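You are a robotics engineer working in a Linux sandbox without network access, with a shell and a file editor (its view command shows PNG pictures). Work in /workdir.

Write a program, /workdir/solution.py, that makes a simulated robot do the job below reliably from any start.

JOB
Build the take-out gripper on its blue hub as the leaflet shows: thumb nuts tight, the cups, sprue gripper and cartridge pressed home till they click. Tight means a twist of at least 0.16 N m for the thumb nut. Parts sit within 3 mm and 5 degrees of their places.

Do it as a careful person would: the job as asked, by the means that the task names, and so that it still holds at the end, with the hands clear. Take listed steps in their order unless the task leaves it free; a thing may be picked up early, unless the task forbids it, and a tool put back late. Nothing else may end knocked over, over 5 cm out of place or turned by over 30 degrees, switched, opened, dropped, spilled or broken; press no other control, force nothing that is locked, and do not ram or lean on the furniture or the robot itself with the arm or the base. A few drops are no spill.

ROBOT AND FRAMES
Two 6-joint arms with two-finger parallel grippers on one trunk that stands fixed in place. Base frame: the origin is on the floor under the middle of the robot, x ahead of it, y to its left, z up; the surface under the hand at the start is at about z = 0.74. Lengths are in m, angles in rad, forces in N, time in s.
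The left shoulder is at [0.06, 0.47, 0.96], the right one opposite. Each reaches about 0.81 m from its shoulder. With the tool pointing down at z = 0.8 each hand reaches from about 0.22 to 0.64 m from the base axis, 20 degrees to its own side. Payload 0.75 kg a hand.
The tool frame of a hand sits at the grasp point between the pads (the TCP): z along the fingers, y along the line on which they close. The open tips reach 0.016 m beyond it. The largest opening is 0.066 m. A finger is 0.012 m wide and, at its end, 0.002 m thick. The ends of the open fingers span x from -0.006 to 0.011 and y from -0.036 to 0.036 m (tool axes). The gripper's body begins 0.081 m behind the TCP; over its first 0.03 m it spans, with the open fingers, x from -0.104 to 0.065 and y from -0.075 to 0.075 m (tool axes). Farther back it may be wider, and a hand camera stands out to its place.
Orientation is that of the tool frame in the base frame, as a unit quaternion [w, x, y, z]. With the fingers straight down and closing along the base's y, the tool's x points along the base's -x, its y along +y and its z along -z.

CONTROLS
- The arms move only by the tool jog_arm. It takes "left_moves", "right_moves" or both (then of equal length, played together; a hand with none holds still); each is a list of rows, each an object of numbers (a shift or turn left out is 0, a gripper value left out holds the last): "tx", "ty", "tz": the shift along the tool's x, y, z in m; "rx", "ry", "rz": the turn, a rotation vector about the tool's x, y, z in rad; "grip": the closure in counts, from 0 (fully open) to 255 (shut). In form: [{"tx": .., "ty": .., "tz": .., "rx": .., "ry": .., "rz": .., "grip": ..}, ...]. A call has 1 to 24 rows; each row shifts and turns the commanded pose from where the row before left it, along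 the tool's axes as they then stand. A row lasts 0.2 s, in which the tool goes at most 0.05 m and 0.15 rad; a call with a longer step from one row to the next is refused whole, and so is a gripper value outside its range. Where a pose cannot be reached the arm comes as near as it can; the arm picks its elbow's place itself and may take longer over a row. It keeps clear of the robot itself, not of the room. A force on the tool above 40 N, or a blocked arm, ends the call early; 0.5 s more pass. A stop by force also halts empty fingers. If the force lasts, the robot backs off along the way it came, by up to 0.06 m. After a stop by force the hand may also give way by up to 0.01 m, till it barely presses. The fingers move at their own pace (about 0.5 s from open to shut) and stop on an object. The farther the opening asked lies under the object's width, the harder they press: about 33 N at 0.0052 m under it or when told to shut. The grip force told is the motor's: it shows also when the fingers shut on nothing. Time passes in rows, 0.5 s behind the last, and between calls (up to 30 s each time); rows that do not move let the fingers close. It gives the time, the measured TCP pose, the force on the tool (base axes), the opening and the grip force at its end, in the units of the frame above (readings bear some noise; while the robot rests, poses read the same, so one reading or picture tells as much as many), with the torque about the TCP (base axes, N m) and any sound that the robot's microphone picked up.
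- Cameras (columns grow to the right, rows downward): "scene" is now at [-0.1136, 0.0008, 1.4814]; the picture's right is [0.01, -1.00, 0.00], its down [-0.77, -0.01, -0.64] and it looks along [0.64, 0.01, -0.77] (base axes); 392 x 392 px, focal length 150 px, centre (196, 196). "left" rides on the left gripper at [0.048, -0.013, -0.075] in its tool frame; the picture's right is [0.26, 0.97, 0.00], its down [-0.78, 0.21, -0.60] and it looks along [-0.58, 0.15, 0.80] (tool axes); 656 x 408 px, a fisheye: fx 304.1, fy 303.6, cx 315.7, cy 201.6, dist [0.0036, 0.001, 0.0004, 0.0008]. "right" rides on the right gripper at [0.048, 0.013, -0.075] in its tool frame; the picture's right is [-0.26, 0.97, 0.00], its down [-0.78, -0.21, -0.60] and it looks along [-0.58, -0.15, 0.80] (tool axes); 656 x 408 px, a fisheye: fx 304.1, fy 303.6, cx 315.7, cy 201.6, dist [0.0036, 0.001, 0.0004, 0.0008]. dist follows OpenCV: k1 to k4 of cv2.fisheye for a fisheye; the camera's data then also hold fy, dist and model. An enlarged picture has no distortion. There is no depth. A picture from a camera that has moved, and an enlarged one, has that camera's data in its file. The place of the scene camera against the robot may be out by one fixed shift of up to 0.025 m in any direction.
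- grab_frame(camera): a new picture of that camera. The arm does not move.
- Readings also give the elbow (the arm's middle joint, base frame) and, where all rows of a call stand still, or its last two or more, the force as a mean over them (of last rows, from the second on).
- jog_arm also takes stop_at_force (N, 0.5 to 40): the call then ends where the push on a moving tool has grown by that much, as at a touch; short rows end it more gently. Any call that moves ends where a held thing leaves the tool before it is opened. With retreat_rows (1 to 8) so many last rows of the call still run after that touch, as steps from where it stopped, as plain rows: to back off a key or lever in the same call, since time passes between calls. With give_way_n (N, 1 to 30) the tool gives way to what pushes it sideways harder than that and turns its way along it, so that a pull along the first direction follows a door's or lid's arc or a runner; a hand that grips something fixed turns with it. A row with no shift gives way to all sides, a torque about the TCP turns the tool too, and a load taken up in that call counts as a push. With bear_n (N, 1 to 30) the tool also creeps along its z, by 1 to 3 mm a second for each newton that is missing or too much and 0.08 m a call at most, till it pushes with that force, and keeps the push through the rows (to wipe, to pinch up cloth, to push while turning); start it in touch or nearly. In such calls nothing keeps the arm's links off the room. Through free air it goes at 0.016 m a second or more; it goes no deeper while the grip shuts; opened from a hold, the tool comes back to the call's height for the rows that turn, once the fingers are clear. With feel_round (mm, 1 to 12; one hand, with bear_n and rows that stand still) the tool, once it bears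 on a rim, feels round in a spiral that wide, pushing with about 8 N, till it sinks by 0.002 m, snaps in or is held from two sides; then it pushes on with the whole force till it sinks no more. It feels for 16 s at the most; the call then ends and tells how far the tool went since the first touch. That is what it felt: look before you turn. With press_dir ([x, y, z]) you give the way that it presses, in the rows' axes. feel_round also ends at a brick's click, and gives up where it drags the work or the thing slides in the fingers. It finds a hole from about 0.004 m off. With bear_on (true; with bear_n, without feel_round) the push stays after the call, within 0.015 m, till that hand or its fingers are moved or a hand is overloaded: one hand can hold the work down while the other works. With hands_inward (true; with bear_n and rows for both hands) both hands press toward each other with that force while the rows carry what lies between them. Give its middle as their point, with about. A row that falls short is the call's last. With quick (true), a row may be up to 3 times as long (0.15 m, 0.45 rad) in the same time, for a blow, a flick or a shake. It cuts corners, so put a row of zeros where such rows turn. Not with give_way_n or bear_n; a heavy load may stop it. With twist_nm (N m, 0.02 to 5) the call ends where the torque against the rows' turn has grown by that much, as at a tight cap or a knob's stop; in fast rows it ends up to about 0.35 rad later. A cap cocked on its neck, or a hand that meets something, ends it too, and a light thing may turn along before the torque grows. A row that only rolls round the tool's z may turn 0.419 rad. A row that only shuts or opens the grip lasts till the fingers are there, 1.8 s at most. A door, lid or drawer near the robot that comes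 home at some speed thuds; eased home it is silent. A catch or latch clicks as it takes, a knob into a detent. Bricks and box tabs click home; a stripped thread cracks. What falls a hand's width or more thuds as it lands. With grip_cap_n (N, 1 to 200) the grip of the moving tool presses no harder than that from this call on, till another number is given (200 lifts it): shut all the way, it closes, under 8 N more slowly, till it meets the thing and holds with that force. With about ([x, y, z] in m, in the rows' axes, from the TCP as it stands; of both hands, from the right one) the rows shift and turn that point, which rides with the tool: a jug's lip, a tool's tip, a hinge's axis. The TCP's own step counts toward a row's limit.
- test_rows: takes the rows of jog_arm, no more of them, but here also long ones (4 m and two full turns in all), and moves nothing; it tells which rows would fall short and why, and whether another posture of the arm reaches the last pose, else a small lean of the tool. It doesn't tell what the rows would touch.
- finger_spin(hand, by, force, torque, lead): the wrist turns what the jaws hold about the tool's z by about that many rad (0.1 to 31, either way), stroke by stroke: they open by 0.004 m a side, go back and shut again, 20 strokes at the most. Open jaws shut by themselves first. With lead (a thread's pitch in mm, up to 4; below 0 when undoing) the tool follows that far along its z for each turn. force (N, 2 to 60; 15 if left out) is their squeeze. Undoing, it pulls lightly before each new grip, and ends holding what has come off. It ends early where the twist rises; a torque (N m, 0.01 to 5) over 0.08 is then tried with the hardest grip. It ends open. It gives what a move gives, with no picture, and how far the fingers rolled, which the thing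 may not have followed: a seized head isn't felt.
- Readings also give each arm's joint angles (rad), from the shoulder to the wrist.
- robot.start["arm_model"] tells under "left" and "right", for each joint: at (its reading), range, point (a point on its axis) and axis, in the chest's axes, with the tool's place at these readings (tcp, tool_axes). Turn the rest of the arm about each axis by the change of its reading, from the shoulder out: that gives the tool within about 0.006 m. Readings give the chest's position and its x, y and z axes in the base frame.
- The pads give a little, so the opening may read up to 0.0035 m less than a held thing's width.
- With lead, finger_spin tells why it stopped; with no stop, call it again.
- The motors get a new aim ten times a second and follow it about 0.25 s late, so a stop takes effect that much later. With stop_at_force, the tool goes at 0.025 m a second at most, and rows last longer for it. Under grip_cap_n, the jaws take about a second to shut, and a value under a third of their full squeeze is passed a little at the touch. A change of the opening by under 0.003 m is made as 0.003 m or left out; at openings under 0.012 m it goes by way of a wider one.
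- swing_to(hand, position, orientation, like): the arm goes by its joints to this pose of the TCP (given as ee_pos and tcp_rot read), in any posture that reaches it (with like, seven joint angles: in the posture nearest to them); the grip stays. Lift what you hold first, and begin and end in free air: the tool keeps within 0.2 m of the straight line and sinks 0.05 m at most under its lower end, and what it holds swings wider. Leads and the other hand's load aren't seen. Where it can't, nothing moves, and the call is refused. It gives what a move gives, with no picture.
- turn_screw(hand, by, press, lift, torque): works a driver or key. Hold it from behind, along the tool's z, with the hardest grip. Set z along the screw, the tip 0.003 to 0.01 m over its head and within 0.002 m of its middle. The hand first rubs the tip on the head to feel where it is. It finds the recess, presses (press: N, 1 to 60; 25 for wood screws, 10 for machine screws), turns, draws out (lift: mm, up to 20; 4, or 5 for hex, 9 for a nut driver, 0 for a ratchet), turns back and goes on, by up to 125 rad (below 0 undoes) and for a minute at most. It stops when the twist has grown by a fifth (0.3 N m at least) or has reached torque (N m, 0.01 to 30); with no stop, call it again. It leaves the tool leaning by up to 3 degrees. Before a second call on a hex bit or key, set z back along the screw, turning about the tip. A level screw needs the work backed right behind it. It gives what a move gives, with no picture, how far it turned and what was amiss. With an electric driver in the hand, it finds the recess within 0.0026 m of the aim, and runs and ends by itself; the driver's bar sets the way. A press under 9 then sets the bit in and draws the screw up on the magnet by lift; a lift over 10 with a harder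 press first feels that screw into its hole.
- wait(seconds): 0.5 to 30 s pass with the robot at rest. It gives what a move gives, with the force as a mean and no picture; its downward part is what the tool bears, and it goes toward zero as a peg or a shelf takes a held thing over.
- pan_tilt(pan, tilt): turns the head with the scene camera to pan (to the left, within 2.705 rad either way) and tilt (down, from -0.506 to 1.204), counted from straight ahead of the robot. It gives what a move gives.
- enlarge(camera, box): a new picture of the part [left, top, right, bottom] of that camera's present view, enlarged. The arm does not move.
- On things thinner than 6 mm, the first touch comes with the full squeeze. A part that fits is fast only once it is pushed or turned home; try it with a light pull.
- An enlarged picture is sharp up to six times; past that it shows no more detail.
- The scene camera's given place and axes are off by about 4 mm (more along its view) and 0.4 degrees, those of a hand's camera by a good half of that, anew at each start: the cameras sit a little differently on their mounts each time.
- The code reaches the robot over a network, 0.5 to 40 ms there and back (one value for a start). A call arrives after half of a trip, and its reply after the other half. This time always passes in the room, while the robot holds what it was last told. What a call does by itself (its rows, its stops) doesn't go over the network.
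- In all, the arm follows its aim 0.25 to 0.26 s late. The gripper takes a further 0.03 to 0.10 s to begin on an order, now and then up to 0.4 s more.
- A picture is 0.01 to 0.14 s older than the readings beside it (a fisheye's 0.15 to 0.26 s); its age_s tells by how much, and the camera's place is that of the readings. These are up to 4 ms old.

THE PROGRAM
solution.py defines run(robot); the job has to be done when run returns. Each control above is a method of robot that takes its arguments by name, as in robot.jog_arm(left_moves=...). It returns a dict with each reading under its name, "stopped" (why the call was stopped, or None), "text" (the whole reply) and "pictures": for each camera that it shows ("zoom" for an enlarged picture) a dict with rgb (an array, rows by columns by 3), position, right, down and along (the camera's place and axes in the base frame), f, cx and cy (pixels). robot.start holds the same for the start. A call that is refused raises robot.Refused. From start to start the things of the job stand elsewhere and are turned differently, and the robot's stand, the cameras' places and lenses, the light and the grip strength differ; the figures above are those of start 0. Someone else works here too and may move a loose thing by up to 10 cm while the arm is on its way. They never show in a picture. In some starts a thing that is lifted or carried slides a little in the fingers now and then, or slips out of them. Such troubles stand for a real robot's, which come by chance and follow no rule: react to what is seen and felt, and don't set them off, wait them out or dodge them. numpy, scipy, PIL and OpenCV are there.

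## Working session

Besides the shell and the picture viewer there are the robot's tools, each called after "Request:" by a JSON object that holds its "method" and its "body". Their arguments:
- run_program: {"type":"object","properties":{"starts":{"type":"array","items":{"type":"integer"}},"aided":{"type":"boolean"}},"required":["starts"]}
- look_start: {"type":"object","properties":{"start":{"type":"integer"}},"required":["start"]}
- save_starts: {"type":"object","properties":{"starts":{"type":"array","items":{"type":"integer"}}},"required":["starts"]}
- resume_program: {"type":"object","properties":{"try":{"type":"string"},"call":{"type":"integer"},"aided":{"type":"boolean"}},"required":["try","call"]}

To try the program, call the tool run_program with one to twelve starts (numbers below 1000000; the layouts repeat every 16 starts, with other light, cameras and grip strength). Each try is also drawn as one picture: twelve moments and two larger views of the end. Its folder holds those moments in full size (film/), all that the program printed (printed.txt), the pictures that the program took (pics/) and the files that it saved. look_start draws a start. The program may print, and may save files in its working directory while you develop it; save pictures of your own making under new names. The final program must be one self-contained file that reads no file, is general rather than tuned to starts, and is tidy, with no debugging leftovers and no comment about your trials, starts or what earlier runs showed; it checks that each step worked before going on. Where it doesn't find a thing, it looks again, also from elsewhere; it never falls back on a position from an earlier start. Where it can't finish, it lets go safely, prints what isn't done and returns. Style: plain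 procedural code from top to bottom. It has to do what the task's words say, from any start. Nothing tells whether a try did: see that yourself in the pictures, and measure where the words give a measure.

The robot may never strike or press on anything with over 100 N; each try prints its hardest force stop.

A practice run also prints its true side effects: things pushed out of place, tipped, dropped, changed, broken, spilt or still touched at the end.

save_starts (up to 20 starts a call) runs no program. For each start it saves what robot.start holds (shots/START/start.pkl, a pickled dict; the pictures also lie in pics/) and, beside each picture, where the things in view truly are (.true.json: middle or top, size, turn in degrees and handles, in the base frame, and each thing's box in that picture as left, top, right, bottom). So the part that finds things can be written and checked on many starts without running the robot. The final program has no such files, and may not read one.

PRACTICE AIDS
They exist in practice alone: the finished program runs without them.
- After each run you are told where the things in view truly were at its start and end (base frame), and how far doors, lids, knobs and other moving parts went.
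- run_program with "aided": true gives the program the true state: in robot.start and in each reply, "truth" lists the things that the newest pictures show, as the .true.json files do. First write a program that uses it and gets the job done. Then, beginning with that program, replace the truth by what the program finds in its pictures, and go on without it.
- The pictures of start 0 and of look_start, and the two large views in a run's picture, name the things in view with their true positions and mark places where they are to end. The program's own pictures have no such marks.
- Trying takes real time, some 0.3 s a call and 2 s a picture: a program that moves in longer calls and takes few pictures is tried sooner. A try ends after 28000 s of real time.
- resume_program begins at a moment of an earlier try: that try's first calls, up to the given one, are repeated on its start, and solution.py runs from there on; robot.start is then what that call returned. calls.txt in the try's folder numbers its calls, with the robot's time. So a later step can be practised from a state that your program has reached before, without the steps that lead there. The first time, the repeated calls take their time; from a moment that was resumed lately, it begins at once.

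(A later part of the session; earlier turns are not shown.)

View /workdir/pics/m.png

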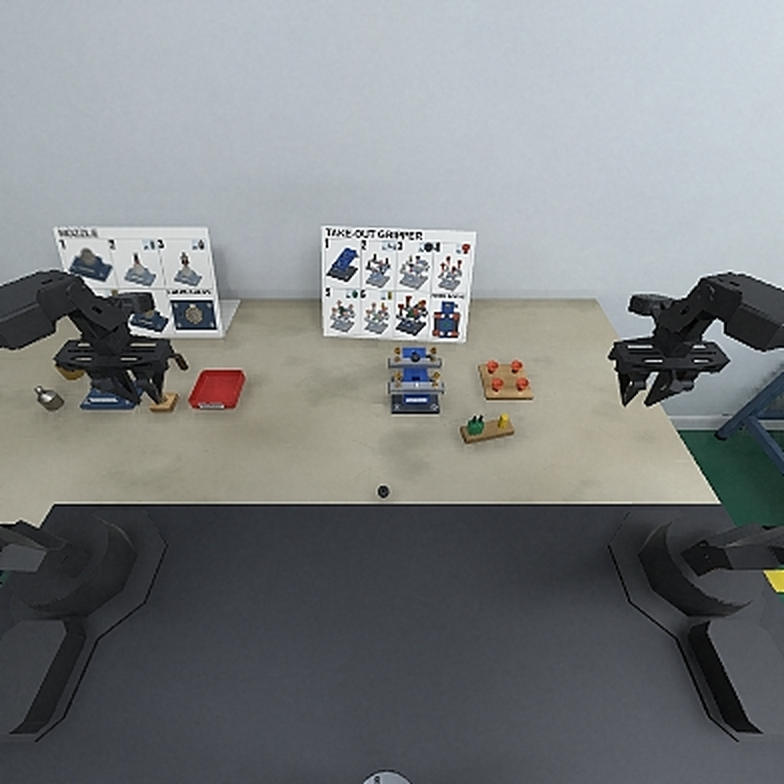

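```bash
cd /workdir && wc -l src/* && cat src/10_geometry* src/20_shapes* src/25_parts*
```

```text
   67 src/10_geometry.py
   70 src/20_shapes.py
   61 src/25_parts.py
  188 src/30_vision.py
  351 src/40_arm.py
   85 src/45_scene.py
  119 src/50_handling.py
  112 src/52_survey.py
  107 src/55_plan.py
  288 src/58_job.py
 1448 total
import cv2
import numpy as np
from scipy.spatial import ConvexHull
from scipy.spatial.transform import Rotation

MM = 0.001
DEG = np.pi / 180
UP = np.array([0.0, 0.0, 1.0])


# ---------------------------------------------------------------- poses (4 x 4 matrices)

def pose(place=(0, 0, 0), axes=None):
    T = np.eye(4)
    T[:3, 3] = place
    if axes is not None:
        T[:3, :3] = axes
    return T


def inv(T):
    return pose(-T[:3, :3].T @ T[:3, 3], T[:3, :3].T)


def apply(T, points):
    return np.asarray(points, float) @ T[:3, :3].T + T[:3, 3]


def spin(vector):
    return cv2.Rodrigues(np.asarray(vector, float))[0]


def spin_vector(axes):
    return Rotation.from_matrix(axes).as_rotvec()


def step_pose(step):
    return pose(step[:3], spin(step[3:6]))


def pose_step(T):
    return np.r_[T[:3, 3], spin_vector(T[:3, :3])]


def upright(place, yaw=0.0):
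    return pose(place, spin(UP * yaw))


def shifted(T, shift):
    return pose(T[:3, 3] + shift, T[:3, :3])


def yaw_of(T):
    return np.arctan2(T[1, 0], T[0, 0])


def lean_of(T):
    return np.arccos(np.clip(T[2, 2], -1, 1))


def wrap(angle, period=2 * np.pi):
    return (angle + period / 2) % period - period / 2


def norm(vector):
    return float(np.linalg.norm(vector))


# ---------------------------------------------------------------- shapes: lists of convex solids, given in mm

GROUND, BLUE, ALU, BLACK, BRASS, RED, GREEN, YELLOW, WOOD, NAVY, SLATE, SOOT, PAPER, VAGUE = range(14)
COLOURS = np.array([
    [0.08, -0.15, -0.1], [-0.45, 0.55, -0.7], [0.0, 0.02, 0.0], [0.0, 0.02, -1.3], [0.3, -1.1, -0.5],
    [0.9, -0.35, -0.5], [-0.85, -0.45, -0.8], [0.2, -1.4, -0.2], [0.26, -0.42, -0.1], [-0.45, 0.6, -1.7],
    [0.0, 0.1, -0.9], [0.0, 0.0, -2.3], [0.0, 0.0, 0.45], [0.0, 0.0, 0.0]], np.float32)
COLOUR_SPREAD = np.array([0.2, 0.25, 0.6], np.float32)
CONTRAST = np.linalg.norm((COLOURS[:, None] - COLOURS) / COLOUR_SPREAD, axis=2)
CONTRAST[VAGUE] = CONTRAST[:, VAGUE] = 0


def solid(stuff, corners, sharp=True, cone=None):
    """The convex hull of the corners. Solids that are not sharp only hide what lies behind them."""
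    corners = np.asarray(corners, float) * MM
    hull = ConvexHull(corners)
    lines = []
    if cone is None:
        for face, neighbours in enumerate(hull.neighbors):
            for k, other in enumerate(neighbours):
                if other > face and hull.equations[face, :3] @ hull.equations[other, :3] < 0.99:
                    lines.append(corners[np.delete(hull.simplices[face], k)])
    low, high = corners.min(0), corners.max(0)
    middle = (low + high) / 2
    return {"stuff": stuff, "sharp": sharp, "cone": cone, "lines": lines, "corners": corners, "middle": middle,
            "low": low, "high": high, "faces": corners[hull.simplices],
            "planes": np.unique(np.round(hull.equations, 7), axis=0),
            "radius": np.linalg.norm(corners - middle, axis=1).max()}


def box(stuff, xs, ys, zs, sharp=True):
    return [solid(stuff, [(x, y, z) for x in xs for y in ys for z in zs], sharp)]


def lathe(stuff, profile, x=0.0, y=0.0, sharp=True):
    """A turned body from its (radius, height) profile."""
    angles = np.arange(24) * np.pi / 12
    solids = []
    for (r0, z0), (r1, z1) in zip(profile, profile[1:]):
        if z1 > z0:
            corners = [(x + r * np.cos(a), y + r * np.sin(a), z) for r, z in ((r0, z0), (r1, z1)) for a in angles]
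            solids.append(solid(stuff, corners, sharp, tuple(MM * np.array([x, y, r0, z0, r1, z1]))))
    return solids



def cloud(shape, spacing):
    """Points all over a shape's surface."""
    points = []
    for a, b, c in np.concatenate([solid["faces"] for solid in shape]):
        n = int(max(norm(a - b), norm(b - c), norm(c - a)) / spacing) + 1
        points += [(i * a + j * b + (n - i - j) * c) / n for i in range(n + 1) for j in range(n + 1 - i)]
    points = np.array(points)
    points = points[np.unique(np.round(points / spacing), axis=0, return_index=True)[1]]
    return np.concatenate([points] + [solid["corners"] for solid in shape if not solid["cone"]])


def clearance(points, things, enough=0.02):
    """How far the points stay from the things, a list of (shape, pose); below zero if inside one."""
    least = enough
    for shape, T in things:
        local = apply(inv(T), points)
        low, high = local.min(0), local.max(0)
        for solid in shape:
            if np.all((solid["low"] < high + least) & (solid["high"] > low - least)):
                near = local[np.all((local > solid["low"] - enough) & (local < solid["high"] + enough), 1)]
                if len(near):
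                    least = min(least, (near @ solid["planes"][:, :3].T + solid["planes"][:, 3]).max(1).min())
    return least

def hub_shape():
    """Origin on the table under the square socket, x along the beam toward the round socket."""
    plate = [(i * (59.75 - a), j * (59.75 - b), z) for i in (-1, 1) for j in (-1, 1)
             for a, b, z in ((1, 1, 9.9), (0, 1, 8.9), (1, 0, 8.9), (0, 1, 0.8), (1, 0, 0.8))]
    shape = [solid(SLATE, plate)] + lathe(VAGUE, [(20, 10), (20, 32), (31, 32), (31, 44)], sharp=False)
    shape += box(BLUE, (-62, 112), (-30, 30), (44.3, 66)) + box(VAGUE, (83, 99), (-53, -30), (47, 63), False)
    shape += box(NAVY, (-6.2, 6.2), (-10.2, 10.2), (65, 66.02)) + lathe(NAVY, [(5.85, 65), (5.85, 66.02)], 90.9)
    for x in (-42, 42):
        shape += lathe(ALU, [(2.93, 66), (2.93, 96.7), (2.1, 97.7)], x)
        for side in (-1, 1):
            shape += box(BLUE, (x + side * 10.9, x + side * 14.3), (-30, 30), (66, 70.3))
    return shape


def rail_shape():
    """Origin under the middle hole, y along the rail."""
    shape = box(ALU, (-9.95, 9.95), (-62.3, 62.3), (0, 20)) + box(BLACK, (-9.97, 9.97), (-60.9, 60.9), (7.4, 12.6))
    for side in (-1, 1):
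        y = side * STEM / MM
        shape += box(BLACK, (-9.97, 9.97), (side * 62.3, side * 64.95), (0, 20.02))
        shape += lathe(BRASS, [(7, 20), (7, 24.6)], 0, y, False) + lathe(VAGUE, [(5.6, 24.6), (5.6, 50.3)], 0, y, False)
        shape += lathe(BRASS, [(7.48, 50.3), (7.48, 56.5), (2.6, 56.5), (2.6, 59.6), (3.8, 59.6), (2.9, 63.3)], 0, y)
    return shape


def sprue_gripper_shape():
    """Origin where the body meets its tenon, y along the body's long side."""
    shape = box(GREEN, (-9.35, 9.35), (-15.77, 15.77), (0, 34.2)) + box(VAGUE, (-6, 6), (-10, 10), (-11, 0), False)
    for side in (-1, 1):
        shape += box(BLACK, (-3.53, 3.53), (side * 5.06, side * 9.9), (34.2, 56.4))
    return shape


def finger_shape(side):
    """In the tool frame, with the jaws shut."""
    tip = [(x, side * y, 16.1) for x in (8.1, -1.95) for y in (0, 1.7)]
    tip += [(x, side * y, -37) for x in (18.74, -20.74) for y in (5.16, 24.9)]
    profile = ((18, -36), (25, -43), (27.5, -52), (23, -63), (20, -80), (-25, -80), (-27, -55), (-21.5, -36))
    root = [(x, side * y, z) for x, z in profile for y in (5, 26)]
    return [solid(BLACK, tip), solid(VAGUE, root, False)]


STEM = 43.7 * MM
HUB = hub_shape()
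RAIL = rail_shape()
NUT = lathe(BLACK, [(6.7, 0), (6.7, 5.8), (11.78, 5.8), (11.78, 14.2), (11, 15)]) + lathe(SOOT, [(3.2, 14), (3.2, 15.02)])
CUP = lathe(RED, [(7.95, 0), (7.95, 11), (12.2, 13.7), (12.97, 15.4), (12.2, 17.3), (10, 19), (15.05, 26.3), (15.05, 27)])
SPRUE_GRIPPER = sprue_gripper_shape()
CARTRIDGE = lathe(YELLOW, [(5.97, -11.1), (5.97, 0), (9, 0), (9, 12), (7.97, 12), (7.97, 35.9), (6.6, 38)])
PEG_BOARD = box(WOOD, (-60, 60), (-60, 60), (0, 10))
PARTS_BLOCK = box(WOOD, (-20, 20), (-60, 60), (0, 18))
LEAFLET = [solid(PAPER, [(x, y, z) for y in (-210, 210) for x, z in ((0, 0), (96, 265), (193, 0))])]
FINGERS = {side: finger_shape(side) for side in (-1, 1)}
PALM = (box(VAGUE, (-27, 27), (-75, 75), (-111, -80)) + box(VAGUE, (0, 65), (-30, 30), (-111, -78))
        + box(VAGUE, (-104, 0), (-30, 30), (-160, -81)) + box(VAGUE, (-35, 35), (-40, 40), (-230, -111)))
FINGER_POINTS = {side: cloud(FINGERS[side], 4 * MM) for side in (-1, 1)}
PALM_POINTS = cloud(PALM, 12 * MM)
SHAPES = {"hub": HUB, "cup rail": RAIL, "thumb nut": NUT, "suction cup": CUP, "sprue gripper": SPRUE_GRIPPER,
          "vacuum cartridge": CARTRIDGE, "peg board": PEG_BOARD, "parts block": PARTS_BLOCK, "leaflet": LEAFLET}
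POINTS = {name: cloud(shape, (20 if name == "leaflet" else 5) * MM) for name, shape in SHAPES.items()}
```

```bash
cd /workdir && cat src/30_vision* src/40_arm*
```

```text
# ---------------------------------------------------------------- fitting shapes to pictures

def make_view(picture, camera, cast=(0, 0, 0)):
    """A pinhole picture with its camera's pose and its colours as log(r/g), log(b/g), log(light)."""
    rgb = np.asarray(picture["rgb"], np.float32)
    logs = np.log(cv2.GaussianBlur(rgb, (0, 0), 0.7) + 8)
    light = logs @ np.float32([0.35, 0.45, 0.2])
    colours = np.dstack([logs[..., 0] - logs[..., 1], logs[..., 2] - logs[..., 1], light - np.percentile(light, 85)])
    return {"rgb": rgb, "colours": (colours - cast).astype(np.float32), "T": camera, "f": picture["f"],
            "centre": np.array([picture["cx"], picture["cy"]])}


def colour_cast(picture):
    """How far a camera's colours are off, going by the bare bench, which is most of what is bright."""
    colours = make_view(picture, None)["colours"]
    return (np.median(colours[colours[..., 2] > -0.5], axis=0) - COLOURS[GROUND]) * [1, 1, 0]


def project(view, points):
    local = apply(inv(view["T"]), points)
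    return view["centre"] + view["f"] * local[..., :2] / np.maximum(local[..., 2:], 1e-4)


def rays(view, pixels):
    flat = (np.asarray(pixels, float) - view["centre"]) / view["f"]
    ways = np.concatenate([flat, np.ones_like(flat[..., :1])], -1) @ view["T"][:3, :3].T
    return ways / np.linalg.norm(ways, axis=-1, keepdims=True)


def trace(eye, ways, things):
    """Distance to, and stuff of, the first solid on each ray; things is a list of (shape, pose)."""
    far = np.full(len(ways), np.inf)
    stuff = np.zeros(len(ways), int)
    for shape, T in things:
        start, local = apply(inv(T), eye), ways @ T[:3, :3]
        for solid in shape:
            to_middle = solid["middle"] - start
            near = np.nonzero(to_middle @ to_middle - np.maximum(local @ to_middle, 0) ** 2 < solid["radius"] ** 2)[0]
            if len(near) == 0:
                continue
            slope = local[near] @ solid["planes"][:, :3].T
            cross = -(solid["planes"][:, :3] @ start + solid["planes"][:, 3]) / np.where(slope == 0, 1e-12, slope)
            enter = np.where(slope < 0, cross, 0).max(1)
            leave = np.where(slope >= 0, cross, np.inf).min(1)
            hit = (enter < leave) & (enter < far[near])
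            far[near[hit]] = enter[hit]
            stuff[near[hit]] = solid["stuff"]
    return far, stuff


def outline(shape, eye, spacing):
    """Points and directions along the edges and silhouettes of a shape, in its own frame."""
    points, tangents = [], []
    for solid in shape:
        if not solid["sharp"]:
            continue
        lines = list(solid["lines"])
        if solid["cone"]:
            x, y, r0, z0, r1, z1 = solid["cone"]
            for r, z in ((r0, z0), (r1, z1)):
                a = np.linspace(0, 2 * np.pi, max(8, int(2 * np.pi * r / spacing)), endpoint=False)
                points.append(np.c_[x + r * np.cos(a), y + r * np.sin(a), np.full(len(a), z)])
                tangents.append(np.c_[-np.sin(a), np.cos(a), np.zeros(len(a))])
            ratio = (r0 + (r1 - r0) * (eye[2] - z0) / (z1 - z0)) / max(np.hypot(eye[0] - x, eye[1] - y), 1e-6)
            if abs(ratio) < 1:
                for a in np.arctan2(eye[1] - y, eye[0] - x) + np.array([-1, 1]) * np.arccos(ratio):
                    lines.append([np.array([x + r * np.cos(a), y + r * np.sin(a), z]) for r, z in ((r0, z0), (r1, z1))])
        for a, b in lines:
            count = int(norm(b - a) / spacing + 0.5)
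            if count:
                points.append(a + np.outer((np.arange(count) + 0.5) / count, b - a))
                tangents.append(np.tile((b - a) / norm(b - a), (count, 1)))
    return np.concatenate(points), np.concatenate(tangents)


def visible_edges(view, things, others, gap):
    """Edge points of the things that should show in the view, with the stuff on their two sides."""
    eye = view["T"][:3, 3]
    points, tangents = [], []
    for shape, T in things:
        local_eye = apply(inv(T), eye)
        p, t = outline(shape, local_eye, gap * norm(local_eye) / view["f"])
        points.append(apply(T, p))
        tangents.append(t @ T[:3, :3].T)
    points, tangents = np.concatenate(points), np.concatenate(tangents)
    pixels = project(view, points)
    along = project(view, points + 0.1 * MM * tangents) - pixels
    distance = np.linalg.norm(points - eye, axis=1)
    length = np.linalg.norm(along, axis=1)
    keep = np.all((pixels > 4) & (pixels < np.array(view["rgb"].shape[1::-1]) - 5), axis=1)
    keep &= ((points - eye) @ view["T"][:3, 2] > 0.01) & (length > 0.02 * MM * view["f"] / distance)
    points, pixels, distance = points[keep], pixels[keep], distance[keep]
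    normals = along[keep][:, ::-1] * [1, -1] / length[keep, None]
    aside = normals * np.maximum(1.0, 0.3 * MM * view["f"] / distance)[:, None]
    across = np.concatenate([pixels + step * aside for step in (-1, 0, 1, -2.2, 2.2)])
    far, stuff = (values.reshape(5, -1) for values in trace(eye, rays(view, across), things + others))
    slack = 0.6 * MM + 1.5 * distance / view["f"]
    keep = (far[1] > distance - slack) & (np.maximum(far[0], far[2]) > distance - slack)
    keep &= (CONTRAST[stuff[0], stuff[2]] > 1.0) & (stuff[3] == stuff[0]) & (stuff[4] == stuff[2])
    return {"points": points[keep], "pixels": pixels[keep], "normals": normals[keep],
            "first": stuff[0, keep], "second": stuff[2, keep]}


def sample(image, pixels):
    shape = pixels.shape[:-1]
    grid = np.ascontiguousarray(pixels.reshape(shape[0], -1, 2), np.float32)
    return cv2.remap(image, grid, None, cv2.INTER_LINEAR, borderMode=cv2.BORDER_REPLICATE).reshape(shape + (3,))


def blend(colours, edges):
    """How far each colour has gone from the stuff on an edge's first side (0) to that on its second (1)."""
    first = COLOURS[edges["first"]]
    change = COLOURS[edges["second"]] - first
    weights = change / COLOUR_SPREAD ** 2
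    weights /= np.sum(weights * change, 1, keepdims=True)
    return np.clip(np.einsum("nkc,nc->nk", colours, weights) - np.sum(first * weights, 1, keepdims=True), 0, 1)


def best_shift(view, edges, reach):
    """The shift of the picture, within reach pixels, that puts the most edge points on fitting edges."""
    stride = max(2.0, reach / 18)
    pick = slice(None, None, len(edges["pixels"]) // 250 + 1)
    edges = {key: value[pick] for key, value in edges.items()}
    steps = np.arange(-int(reach / stride), int(reach / stride) + 1) * stride
    shifts = np.stack(np.meshgrid(steps, steps), -1).reshape(-1, 2)
    soft = cv2.GaussianBlur(view["colours"], (0, 0), stride / 3)
    at = edges["pixels"][:, None] + shifts
    aside = edges["normals"][:, None] * stride
    score = (blend(sample(soft, at + aside), edges) - blend(sample(soft, at - aside), edges)).mean(0)
    return shifts[np.argmax(score * (1 - 0.15 * np.sum(shifts ** 2, 1) / reach ** 2))]


def find_edges(view, edges, reach):
    """For each edge point: how far along its normal the picture's edge lies, and how clear that is."""
    steps = np.arange(-reach - 4, reach + 5.0)
    at = edges["pixels"][:, None] + steps[:, None] * edges["normals"][:, None]
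    level = blend(sample(view["colours"], at), edges)
    rise = (level[:, 6:-2] + level[:, 5:-3] - level[:, 3:-5] - level[:, 2:-6]) / 2
    best = np.argmax(np.minimum(rise, 0.6 + 0.2 * rise) * np.exp(-0.5 * (steps[4:-4] / (reach + 1)) ** 2), 1)
    rows = np.arange(len(best))
    strip = sample(view["rgb"], at)[rows[:, None], best[:, None] + np.arange(1, 8)]
    across = strip[:, 5:].mean(1) - strip[:, :2].mean(1)
    slope = np.maximum(np.einsum("nkc,nc->nk", np.diff(strip, axis=1), across), 0) ** 2 + 1e-9
    return steps[4:-4][best] + slope @ np.arange(-2.5, 3) / slope.sum(1), rise[rows, best]


def edge_jacobian(view, edges, T):
    """How a small step of the pose T, in its own frame, moves the edge points along their normals."""
    local = apply(inv(view["T"]), edges["points"])
    n = edges["normals"]
    gradient = np.c_[n, -np.sum(n * local[:, :2], 1) / local[:, 2]] * view["f"] / local[:, 2:]
    gradient = gradient @ view["T"][:3, :3].T @ T[:3, :3]
    return np.c_[gradient, np.cross(apply(inv(T), edges["points"]), gradient)]


def fit(view, pieces, guess, spread, others=(), reach=0.0):
    """The pose of a rigid group of pieces (shape, pose in the group) that fits the picture's edges.

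    spread is the uncertainty of the guess along and about its own axes, reach the distance searched round it.
    Returns the pose, the share of the edge points that were found, and the covariance of the pose."""
    T, others = guess.copy(), list(others)
    prior = np.diag(1 / np.asarray(spread, float) ** 2)
    information, share = prior, 0.0
    scale = view["f"] / norm(T[:3, 3] - view["T"][:3, 3])
    wide = int(np.clip(2.0 * MM * scale, 4, 16))
    for number, window in enumerate(([0] if reach else []) + [wide, wide, wide // 2 + 1, 3, 2]):
        edges = visible_edges(view, [(shape, T @ place) for shape, place in pieces], others, np.clip(MM * scale, 2.5, 6))
        if len(edges["pixels"]) < 12:
            return guess, 0.0, np.linalg.inv(prior)
        if window == 0:
            offsets = edges["normals"] @ best_shift(view, edges, max(reach * scale, 4))
            clear, noise = np.ones(len(offsets)), [100.0]
        else:
            offsets, clear = find_edges(view, edges, window)
            noise = np.geomspace(max(window / 2, 0.7), max(window / 8, 0.7), 6)
        J = edge_jacobian(view, edges, T)
        drift = pose_step(inv(guess) @ T)
        step = np.zeros(6)
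        for width in noise:
            weights = np.clip(3 * clear - 0.3, 0, 1) / (1 + ((offsets - J @ step) / width) ** 2) ** 2
            weights *= min(1, 60 / len(weights)) / (0.5 if window else 3.0) ** 2
            information = J.T @ (weights[:, None] * J) + prior
            step = np.linalg.solve(information, J.T @ (weights * offsets) - prior @ drift)
        T = T @ step_pose(step)
        share = float(np.mean((clear > 0.15) & (np.abs(offsets - J @ step) < max(1.2, 0.25 * MM * scale))))
    return T, share, np.linalg.inv(information)


# ---------------------------------------------------------------- the arms
# The world frame is the hub's. Each arm learns how its readings map into it from its own looks at the hub.

JOINTS = [0, 1, 3, 4, 5, 6]
GIVE = np.array([11.0, 2.8, 2.7, 10.0, 8.0, 100.0]) * 1e-3        # rad per N m
STICK = np.array([4.0, 1.0, 1.0, 2.5, 2.5, 6.0]) * 1e-3           # rad of friction without load
LOAD_STICK = np.array([0.0, 0.55, 0.65, 0.0, 0.0, 0.0])           # friction as a share of the load
LINKS = [(1, 0.79, 1, 2, 0.68), (2, 0.32, 2, 4, 0.35), (3, 0.41, 2, 4, 0.84), (4, 0.77, 4, 6, 0.54)]
LEVERS = np.array([0.62, 0, 0, 0, 0.23, 0])                       # m; of the joints that steer the tool sideways
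WRIST = 0.2
REACH = 0.595                                                     # from shoulder to wrist, with something to spare
STRETCH = 0.602
TABLE = 0.74
OPEN = 0.066
PINCH = pose([3 * MM, 0, 14 * MM])                                # between the fingertips, in the tool frame
MAP_SPREAD = np.array([0.03, 0.03, 0.02, 0.08, 0.008, 0.008, 0.04, 0.04, 0.04, 0.005, 0.005, 0.005])


class Trouble(Exception):
    """A step did not work."""


def quaternion_axes(q):
    return Rotation.from_quat([q[1], q[2], q[3], q[0]]).as_matrix()


def camera_pose(picture):
    axes = np.array([picture["right"], picture["down"], picture["along"]]).T
    return pose(picture["position"], Rotation.from_matrix(axes).as_matrix())


def make_arm(robot, hand):
    start, model = robot.start, robot.start["arm_model"][hand]
    chest = pose(start["chest position"], np.array(start["chest axes"]).T)
    axes = np.array(model["axis"])[JOINTS] @ chest[:3, :3].T
    tool = chest @ pose(model["tcp"], Rotation.from_matrix(np.array(model["tool_axes"]).T).as_matrix())
    arm = {"robot": robot, "hand": hand, "at": np.array(model["at"])[JOINTS], "range": np.array(model["range"])[JOINTS],
           "points": apply(chest, np.array(model["point"])[JOINTS]), "axes": axes / np.linalg.norm(axes, axis=1)[:, None],
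           "tool": tool, "lens": start["pictures"][hand], "mount": inv(tool) @ camera_pose(start["pictures"][hand]),
           "base": pose(UP * -TABLE), "map": np.zeros(12), "cast": np.zeros(3), "sightings": [], "aim": None,
           "way": np.zeros(6), "bias": np.zeros((2, 6)), "held": None, "heard": ""}
    note(arm, start)
    return arm


def forward(arm, q):
    """The tool's pose as the readings give it, its Jacobian, and the torques of the arm's weight."""
    R, shift = np.eye(3), np.zeros(3)
    axes, points = np.empty((6, 3)), np.empty((7, 3))
    for j in range(6):
        axes[j], points[j] = R @ arm["axes"][j], R @ arm["points"][j] + shift
        R = R @ spin(arm["axes"][j] * (q[j] - arm["at"][j]))
        shift = points[j] - R @ arm["points"][j]
    T = pose(shift, R) @ arm["tool"]
    points[6] = T[:3, 3]
    weight = np.zeros(6)
    for last, mass, a, b, share in LINKS:
        lever = (points[a] + share * (points[b] - points[a]) - points[:last + 1])
        weight[:last + 1] += 9.81 * mass * (axes[:last + 1, 1] * lever[:, 0] - axes[:last + 1, 0] * lever[:, 1])
    return T, np.r_[np.cross(axes, points[6] - points[:6]).T, axes.T], weight


def inverse(arm, T, q):
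    """Joint angles near q that give the pose T, and how far they miss it."""
    q = np.array(q, float)
    for _ in range(25):
        now, J, _ = forward(arm, q)
        error = np.r_[T[:3, 3] - now[:3, 3], spin_vector(T[:3, :3] @ now[:3, :3].T)]
        if np.abs(error).max() < 2e-6:
            break
        step = np.linalg.solve(J.T @ J + 1e-6 * np.eye(6), J.T @ error)
        q += step * min(1, 0.3 / np.abs(step).max())
        q[[2, 4]] = np.maximum(q[[2, 4]], [0.25, 0.15])
    return q, np.abs(error).max()


def note(arm, reply):
    hand = arm["hand"]
    read = pose(reply[hand + "_ee_pos"], quaternion_axes(reply[hand + "_tcp_rot"]))
    q = np.array(reply[hand + "_joint angles"])[JOINTS]
    T, J, _ = forward(arm, q)
    weights = np.array([6.0, 6.0, 6.0, 1.0, 1.0, 1.0])
    error = weights * np.r_[read[:3, 3] - T[:3, 3], spin_vector(read[:3, :3] @ T[:3, :3].T)]
    J = weights[:, None] * J
    arm["q"] = q + np.linalg.solve(J.T @ J + np.eye(6), J.T @ error)
    arm["width"], arm["squeeze"] = reply[hand + "_gripper_width"], reply[hand + "_finger_force"]
    arm["force"] = np.array(reply.get(hand + "_mean force", reply[hand + "_force"]))
    arm["torque"] = np.array(reply[hand + "_ft_torque"])
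    arm["heard"] += " " + str(reply.get("heard", ""))


def mapping(arm, values):
    """The base in the world, the joints' true offsets, and the hand's twist on the wrist."""
    return upright(values[:3], values[3]) @ arm["base"], np.r_[0, values[4:9]], pose(axes=spin(values[9:]))


def tool_pose(arm, q=None):
    """Where the tool truly is, in the world."""
    base, offsets, twist = mapping(arm, arm["map"])
    return base @ forward(arm, (arm["q"] if q is None else q) + offsets)[0] @ twist


def shoulder(arm):
    return apply(mapping(arm, arm["map"])[0], arm["points"][1])


def joints_for(arm, T, q=None):
    """The joint readings, near q, at which the tool truly is at T; None if it can't get there."""
    base, offsets, twist = mapping(arm, arm["map"])
    to_wrist = T[:3, 3] - WRIST * T[:3, 2] - shoulder(arm)
    if norm(to_wrist) > STRETCH + 0.001:
        return None
    if q is None:
        bearing = np.arctan2(to_wrist[1], to_wrist[0])
        side = np.sign(arm["axes"][0, 2])
        q = np.array([side * (bearing - yaw_of(base)), 0.5, 1.3, 0, 1.2, side * wrap(bearing - heading_of(T))])
    q, miss = inverse(arm, inv(base) @ T @ inv(twist), q + offsets)
    q = q - offsets
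    return q if miss < 1e-4 and np.all((q > arm["range"][:, 0] + 0.05) & (q < arm["range"][:, 1] - 0.05)) else None


def within_reach(arm, T, reach=REACH, most=40 * DEG):
    """T, leant toward the shoulder about the fingertips as far as it takes to reach it."""
    tips, home = (T @ PINCH)[:3, 3], shoulder(arm)
    axis = np.cross(UP, home - tips)
    lean = pose(tips, spin(axis / norm(axis) * most / 40)) @ pose(-tips)
    for _ in range(40):
        if norm(T[:3, 3] - WRIST * T[:3, 2] - home) < reach:
            break
        T = lean @ T
    return T


def learn(arm, seen, covariance):
    """Take in a look at the hub that showed the tool at the pose seen."""
    covariance = covariance + np.diag([0.4 * MM] * 3 + [0.1 * DEG] * 3) ** 2
    arm["sightings"].append((arm["q"].copy(), seen, np.linalg.cholesky(np.linalg.inv(covariance)).T))

    def misfit(values):
        base, offsets, twist = mapping(arm, values)
        errors = [scale @ pose_step(inv(T) @ base @ forward(arm, q + offsets)[0] @ twist) for q, T, scale in arm["sightings"]]
        return np.concatenate(errors + [values / MAP_SPREAD])

    for _ in range(3):
        error = misfit(arm["map"])
        J = np.array([(misfit(arm["map"] + step) - error) / 1e-6 for step in 1e-6 * np.eye(12)]).T
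        arm["map"] = arm["map"] - np.linalg.lstsq(J, error, rcond=None)[0]


def lag(arm, q, way, force=(0, 0, 0)):
    """How far each joint rests from its aim after a move in the given way, with the tool pushing by force."""
    _, J, weight = forward(arm, q)
    load = GIVE * (weight - J[:3].T @ np.asarray(force, float))
    bias = np.where(way == 0, arm["bias"].mean(0), arm["bias"][(way > 0).astype(int), np.arange(6)])
    return load - way * (STICK + LOAD_STICK * np.abs(load)) + bias


def counts(width):
    return int(round(np.clip(255 * (1 - width / OPEN), 0, 255)))


def between(A, B, stride, turn):
    """Poses on the straight way from A to B, without A."""
    shift, rotation = B[:3, 3] - A[:3, 3], spin_vector(A[:3, :3].T @ B[:3, :3])
    count = int(max(norm(shift) / stride, norm(rotation) / turn)) + 1
    return [pose(A[:3, 3] + shift * k / count, A[:3, :3] @ spin(rotation * k / count)) for k in range(1, count + 1)]


def swing(arm, q):
    """Go by the joints; this also sets the commanded pose beyond doubt."""
    arm["way"] = np.sign(q - arm["q"])
    aim = forward(arm, q - lag(arm, q, arm["way"]))[0]
    x, y, z, w = Rotation.from_matrix(aim[:3, :3]).as_quat().tolist()
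    like = np.insert(q, 2, 0.0).tolist()
    note(arm, arm["robot"].swing_to(hand=arm["hand"], position=aim[:3, 3].tolist(), orientation=[w, x, y, z], like=like))
    arm["aim"] = aim


def send(arm, aims, rests=1, **options):
    """Take the commanded pose through the aims (joint angles). Returns why it was stopped, or None."""
    rows = []
    for aim in aims:
        for T in between(arm["aim"], forward(arm, aim)[0], 0.048, 0.145):
            step = np.round(pose_step(inv(arm["aim"]) @ T), 4)
            arm["aim"] = arm["aim"] @ step_pose(step)
            rows.append(dict(zip(("tx", "ty", "tz", "rx", "ry", "rz"), step.tolist())))
    rows += [{"tz": 0.0}] * rests
    for first in range(0, len(rows), 24):
        reply = arm["robot"].jog_arm(**{arm["hand"] + "_moves": rows[first:first + 24]}, **options)
        note(arm, reply)
        if reply["stopped"]:
            swing(arm, arm["q"])
            return reply["stopped"]
    return None


def adapt(arm, q, share=0.3):
    """After a free move toward q: allow next time for a share of what the joints fell short or overshot."""
    index = (arm["way"] > 0).astype(int), np.arange(6)
    arm["bias"][index] = np.clip(arm["bias"][index] + share * (arm["q"] - q) * np.abs(arm["way"]), -0.012, 0.012)


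def move(arm, *stops, speed=0.12, free=True, push=0.0, **options):
    """Take the tool straight through the stops, the joints' sag and friction allowed for; then push down, if told."""
    q, last, aims = arm["q"], tool_pose(arm), []
    way = np.zeros(6)
    for stop in stops:
        for T in between(last, stop, speed * 0.2, 0.13):
            after = joints_for(arm, within_reach(arm, T, STRETCH, 5 * DEG), q)
            if after is None:
                raise Trouble("the %s hand cannot reach its next pose" % arm["hand"])
            way = np.where(np.abs(after - q) > 5e-4, np.sign(after - q), way)
            q = after
            aims.append(q - lag(arm, q, way))
        last = stop
    arm["way"] = way
    stopped = send(arm, aims + [q - lag(arm, q, way, -UP * push * share) for share in (0.5, 1) if push], **options)
    if free and not stopped:
        if norm(spin_vector(tool_pose(arm)[:3, :3].T @ tool_pose(arm, q)[:3, :3])) > 2 * DEG:
            log("  RESYNC", mmdeg(inv(last) @ tool_pose(arm)))  # DBG
            swing(arm, q)
        adapt(arm, q)
    return stopped


def settle(arm, T, within=0.3 * MM, point=PINCH):
    """Bring the tool to T in free air, correcting till the given point of it is within that distance."""
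    for _ in range(7):
        miss = norm(((tool_pose(arm) - T) @ point)[:3, 3])
        if miss < within:
            break
        move(arm, T, speed=0.06)
    return miss


def turns_to(arm, point, target):
    """The turns of the shoulder's two joints and of the wrist's nod that bring a point of the tool to the target."""
    here, joints = apply(tool_pose(arm), point), np.eye(6)[[0, 1, 4]]
    J = np.array([apply(tool_pose(arm, arm["q"] + 1e-3 * joint), point) - here for joint in joints]).T / 1e-3
    return np.linalg.solve(J, target - here) @ joints


def steer(arm, point, target, within):
    """Swing the shoulder and nod the wrist till the point would come down on the target if the upper arm sank.

    A joint that is aimed at the middle of its friction stays where it is, so only these two move."""
    for _ in range(10):
        turns = turns_to(arm, point, target)
        log("       steer", turns[[0, 4]] * LEVERS[[0, 4]] * 1000, arm["bias"][:, [0, 4]].T.ravel() * 1000)  # DBG
        turns[np.abs(turns) * LEVERS < within] = 0
        if not turns.any():
            break
        before, q, arm["way"] = arm["q"], arm["q"] + turns, np.sign(turns)
        send(arm, [q - lag(arm, q, arm["way"])] * 3 + [q - lag(arm, q, np.zeros(6))], rests=0)
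        stuck = np.abs(arm["q"] - before) < 0.3 * np.abs(turns)
        adapt(arm, q + stuck * arm["way"] * 5e-4, 0.7)


def sink(arm, point, target, beyond):
    """Lower the upper arm alone, aiming so far beyond the target; each millimetre is about a newton of push."""
    turns = turns_to(arm, point, target - UP * beyond) * [0, 1, 0, 0, 0, 0]
    q = arm["q"] + turns
    if send(arm, [q - lag(arm, q, np.array([0, 1, 0, 0, 0, 0]), -UP * 2.5)], rests=2):
        raise Trouble("the %s hand was stopped while it sank" % arm["hand"])


def set_jaws(arm, width, **options):
    rows = [{"grip": counts(width)}] + [{"tz": 0.0}] * 2
    note(arm, arm["robot"].jog_arm(**{arm["hand"] + "_moves": rows}, **options))


def heading_of(tool):
    return np.arctan2(-tool[0, 1], tool[1, 1])


def hand_pose(place, heading, tilt):
    """The tool with its fingertips at place, leaning by tilt so that it points toward heading, jaws level."""
    axes = spin(UP * heading) @ spin([0, -tilt, 0]) @ np.diag([-1.0, 1.0, -1.0])
    return pose(place, axes) @ inv(PINCH)


def hand_points(width):
    return np.concatenate([PALM_POINTS] + [FINGER_POINTS[side] + [0, side * width / 2, 0] for side in (-1, 1)])


# ---------------------------------------------------------------- the hand cameras

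def fingers(arm, tool):
    return [(FINGERS[side], tool @ pose([0, side * arm["width"] / 2, 0])) for side in (-1, 1)]


def corners(things):
    return np.concatenate([apply(T, solid["corners"]) for shape, T in things for solid in shape])


def fisheye_pixels(arm, camera, points):
    local = apply(inv(camera), points)
    radius = np.maximum(np.hypot(local[:, 0], local[:, 1]), 1e-9)
    lens = arm["lens"]
    return [lens["cx"], lens["cy"]] + lens["f"] * (np.arctan2(radius, local[:, 2]) / radius)[:, None] * local[:, :2]


def close_up(arm, points, margin):
    """An enlarged picture from the hand's camera that takes in the points."""
    pixels = fisheye_pixels(arm, tool_pose(arm) @ arm["mount"], points)
    height, width = arm["lens"]["rgb"].shape[:2]
    low = np.clip(pixels.min(0) - margin, [width / 2 - 220, 0], [width / 2 + 110, height - 110])
    high = np.clip(pixels.max(0) + margin, low + 110, [width / 2 + 220, height])
    return arm["robot"].enlarge(camera=arm["hand"], box=[int(v) for v in (*low, *high)])["pictures"]["zoom"]


def look(arm, points, margin=25):
    note(arm, arm["robot"].wait(seconds=0.5))                     # pictures are older than the readings
    return make_view(close_up(arm, points, margin), tool_pose(arm) @ arm["mount"], arm["cast"])


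def calibrate_camera(arm):
    """Find how the camera truly sits on the hand, from where it sees the open fingers over the bench."""
    tool = tool_pose(arm)
    picture = close_up(arm, apply(tool, [(x, y, z) for x, z in ((0.008, 0.016), (-0.012, -0.012)) for y in (-0.036, 0.036)]), 25)
    arm["cast"] = colour_cast(picture)
    view = make_view(picture, tool @ arm["mount"], arm["cast"])
    spread = [2.5 * MM] * 3 + [0.15 * DEG] * 3
    seen, share, _ = fit(view, fingers(arm, np.eye(4)), tool, spread, reach=7 * MM)
    seen, share, _ = fit(view, fingers(arm, np.eye(4)), seen, spread)
    debug(view, fingers(arm, seen), [], "fingers %.2f %s cast %s" % (share, mmdeg(inv(tool) @ seen), arm["cast"]))  # DBG
    if share > 0.7:
        arm["mount"] = inv(seen) @ view["T"]
    return share > 0.7


def sight_hub(arm, others):
    """Learn from a look at the hub where the hand truly is."""
    tool = tool_pose(arm)
    view = look(arm, corners([(HUB, np.eye(4))]))
    others, fits = fingers(arm, tool) + others, []
    for turn, rise, wide in [(0, 0, 0.008)] + [(turn, rise, 0.05) for rise in (0, 12, -12) for turn in (0, 3, -3, 6, -6)]:
        hub = upright(UP * rise * MM, turn * DEG)
        for reach in (wide, 0.008, 0):
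            hub, share, covariance = fit(view, [(HUB, np.eye(4))], hub, [0.01] * 3 + [0.04] * 3, others, reach)
        fits.append((share, hub, covariance))
        if share > 0.85:
            break
    share, hub, covariance = max(fits, key=lambda found: found[0])
    seen = inv(hub) @ tool
    debug(view, [(HUB, hub)], others, "hub %.2f %s" % (share, mmdeg(inv(tool) @ seen)))  # DBG
    R, (x, y, z) = seen[:3, :3].T, seen[:3, 3]
    carry = np.block([[R, R @ np.array([[0, z, -y], [-z, 0, x], [y, -x, 0]])], [np.zeros((3, 3)), R]])
    if share > 0.6:
        learn(arm, seen, carry @ covariance @ carry.T)
```

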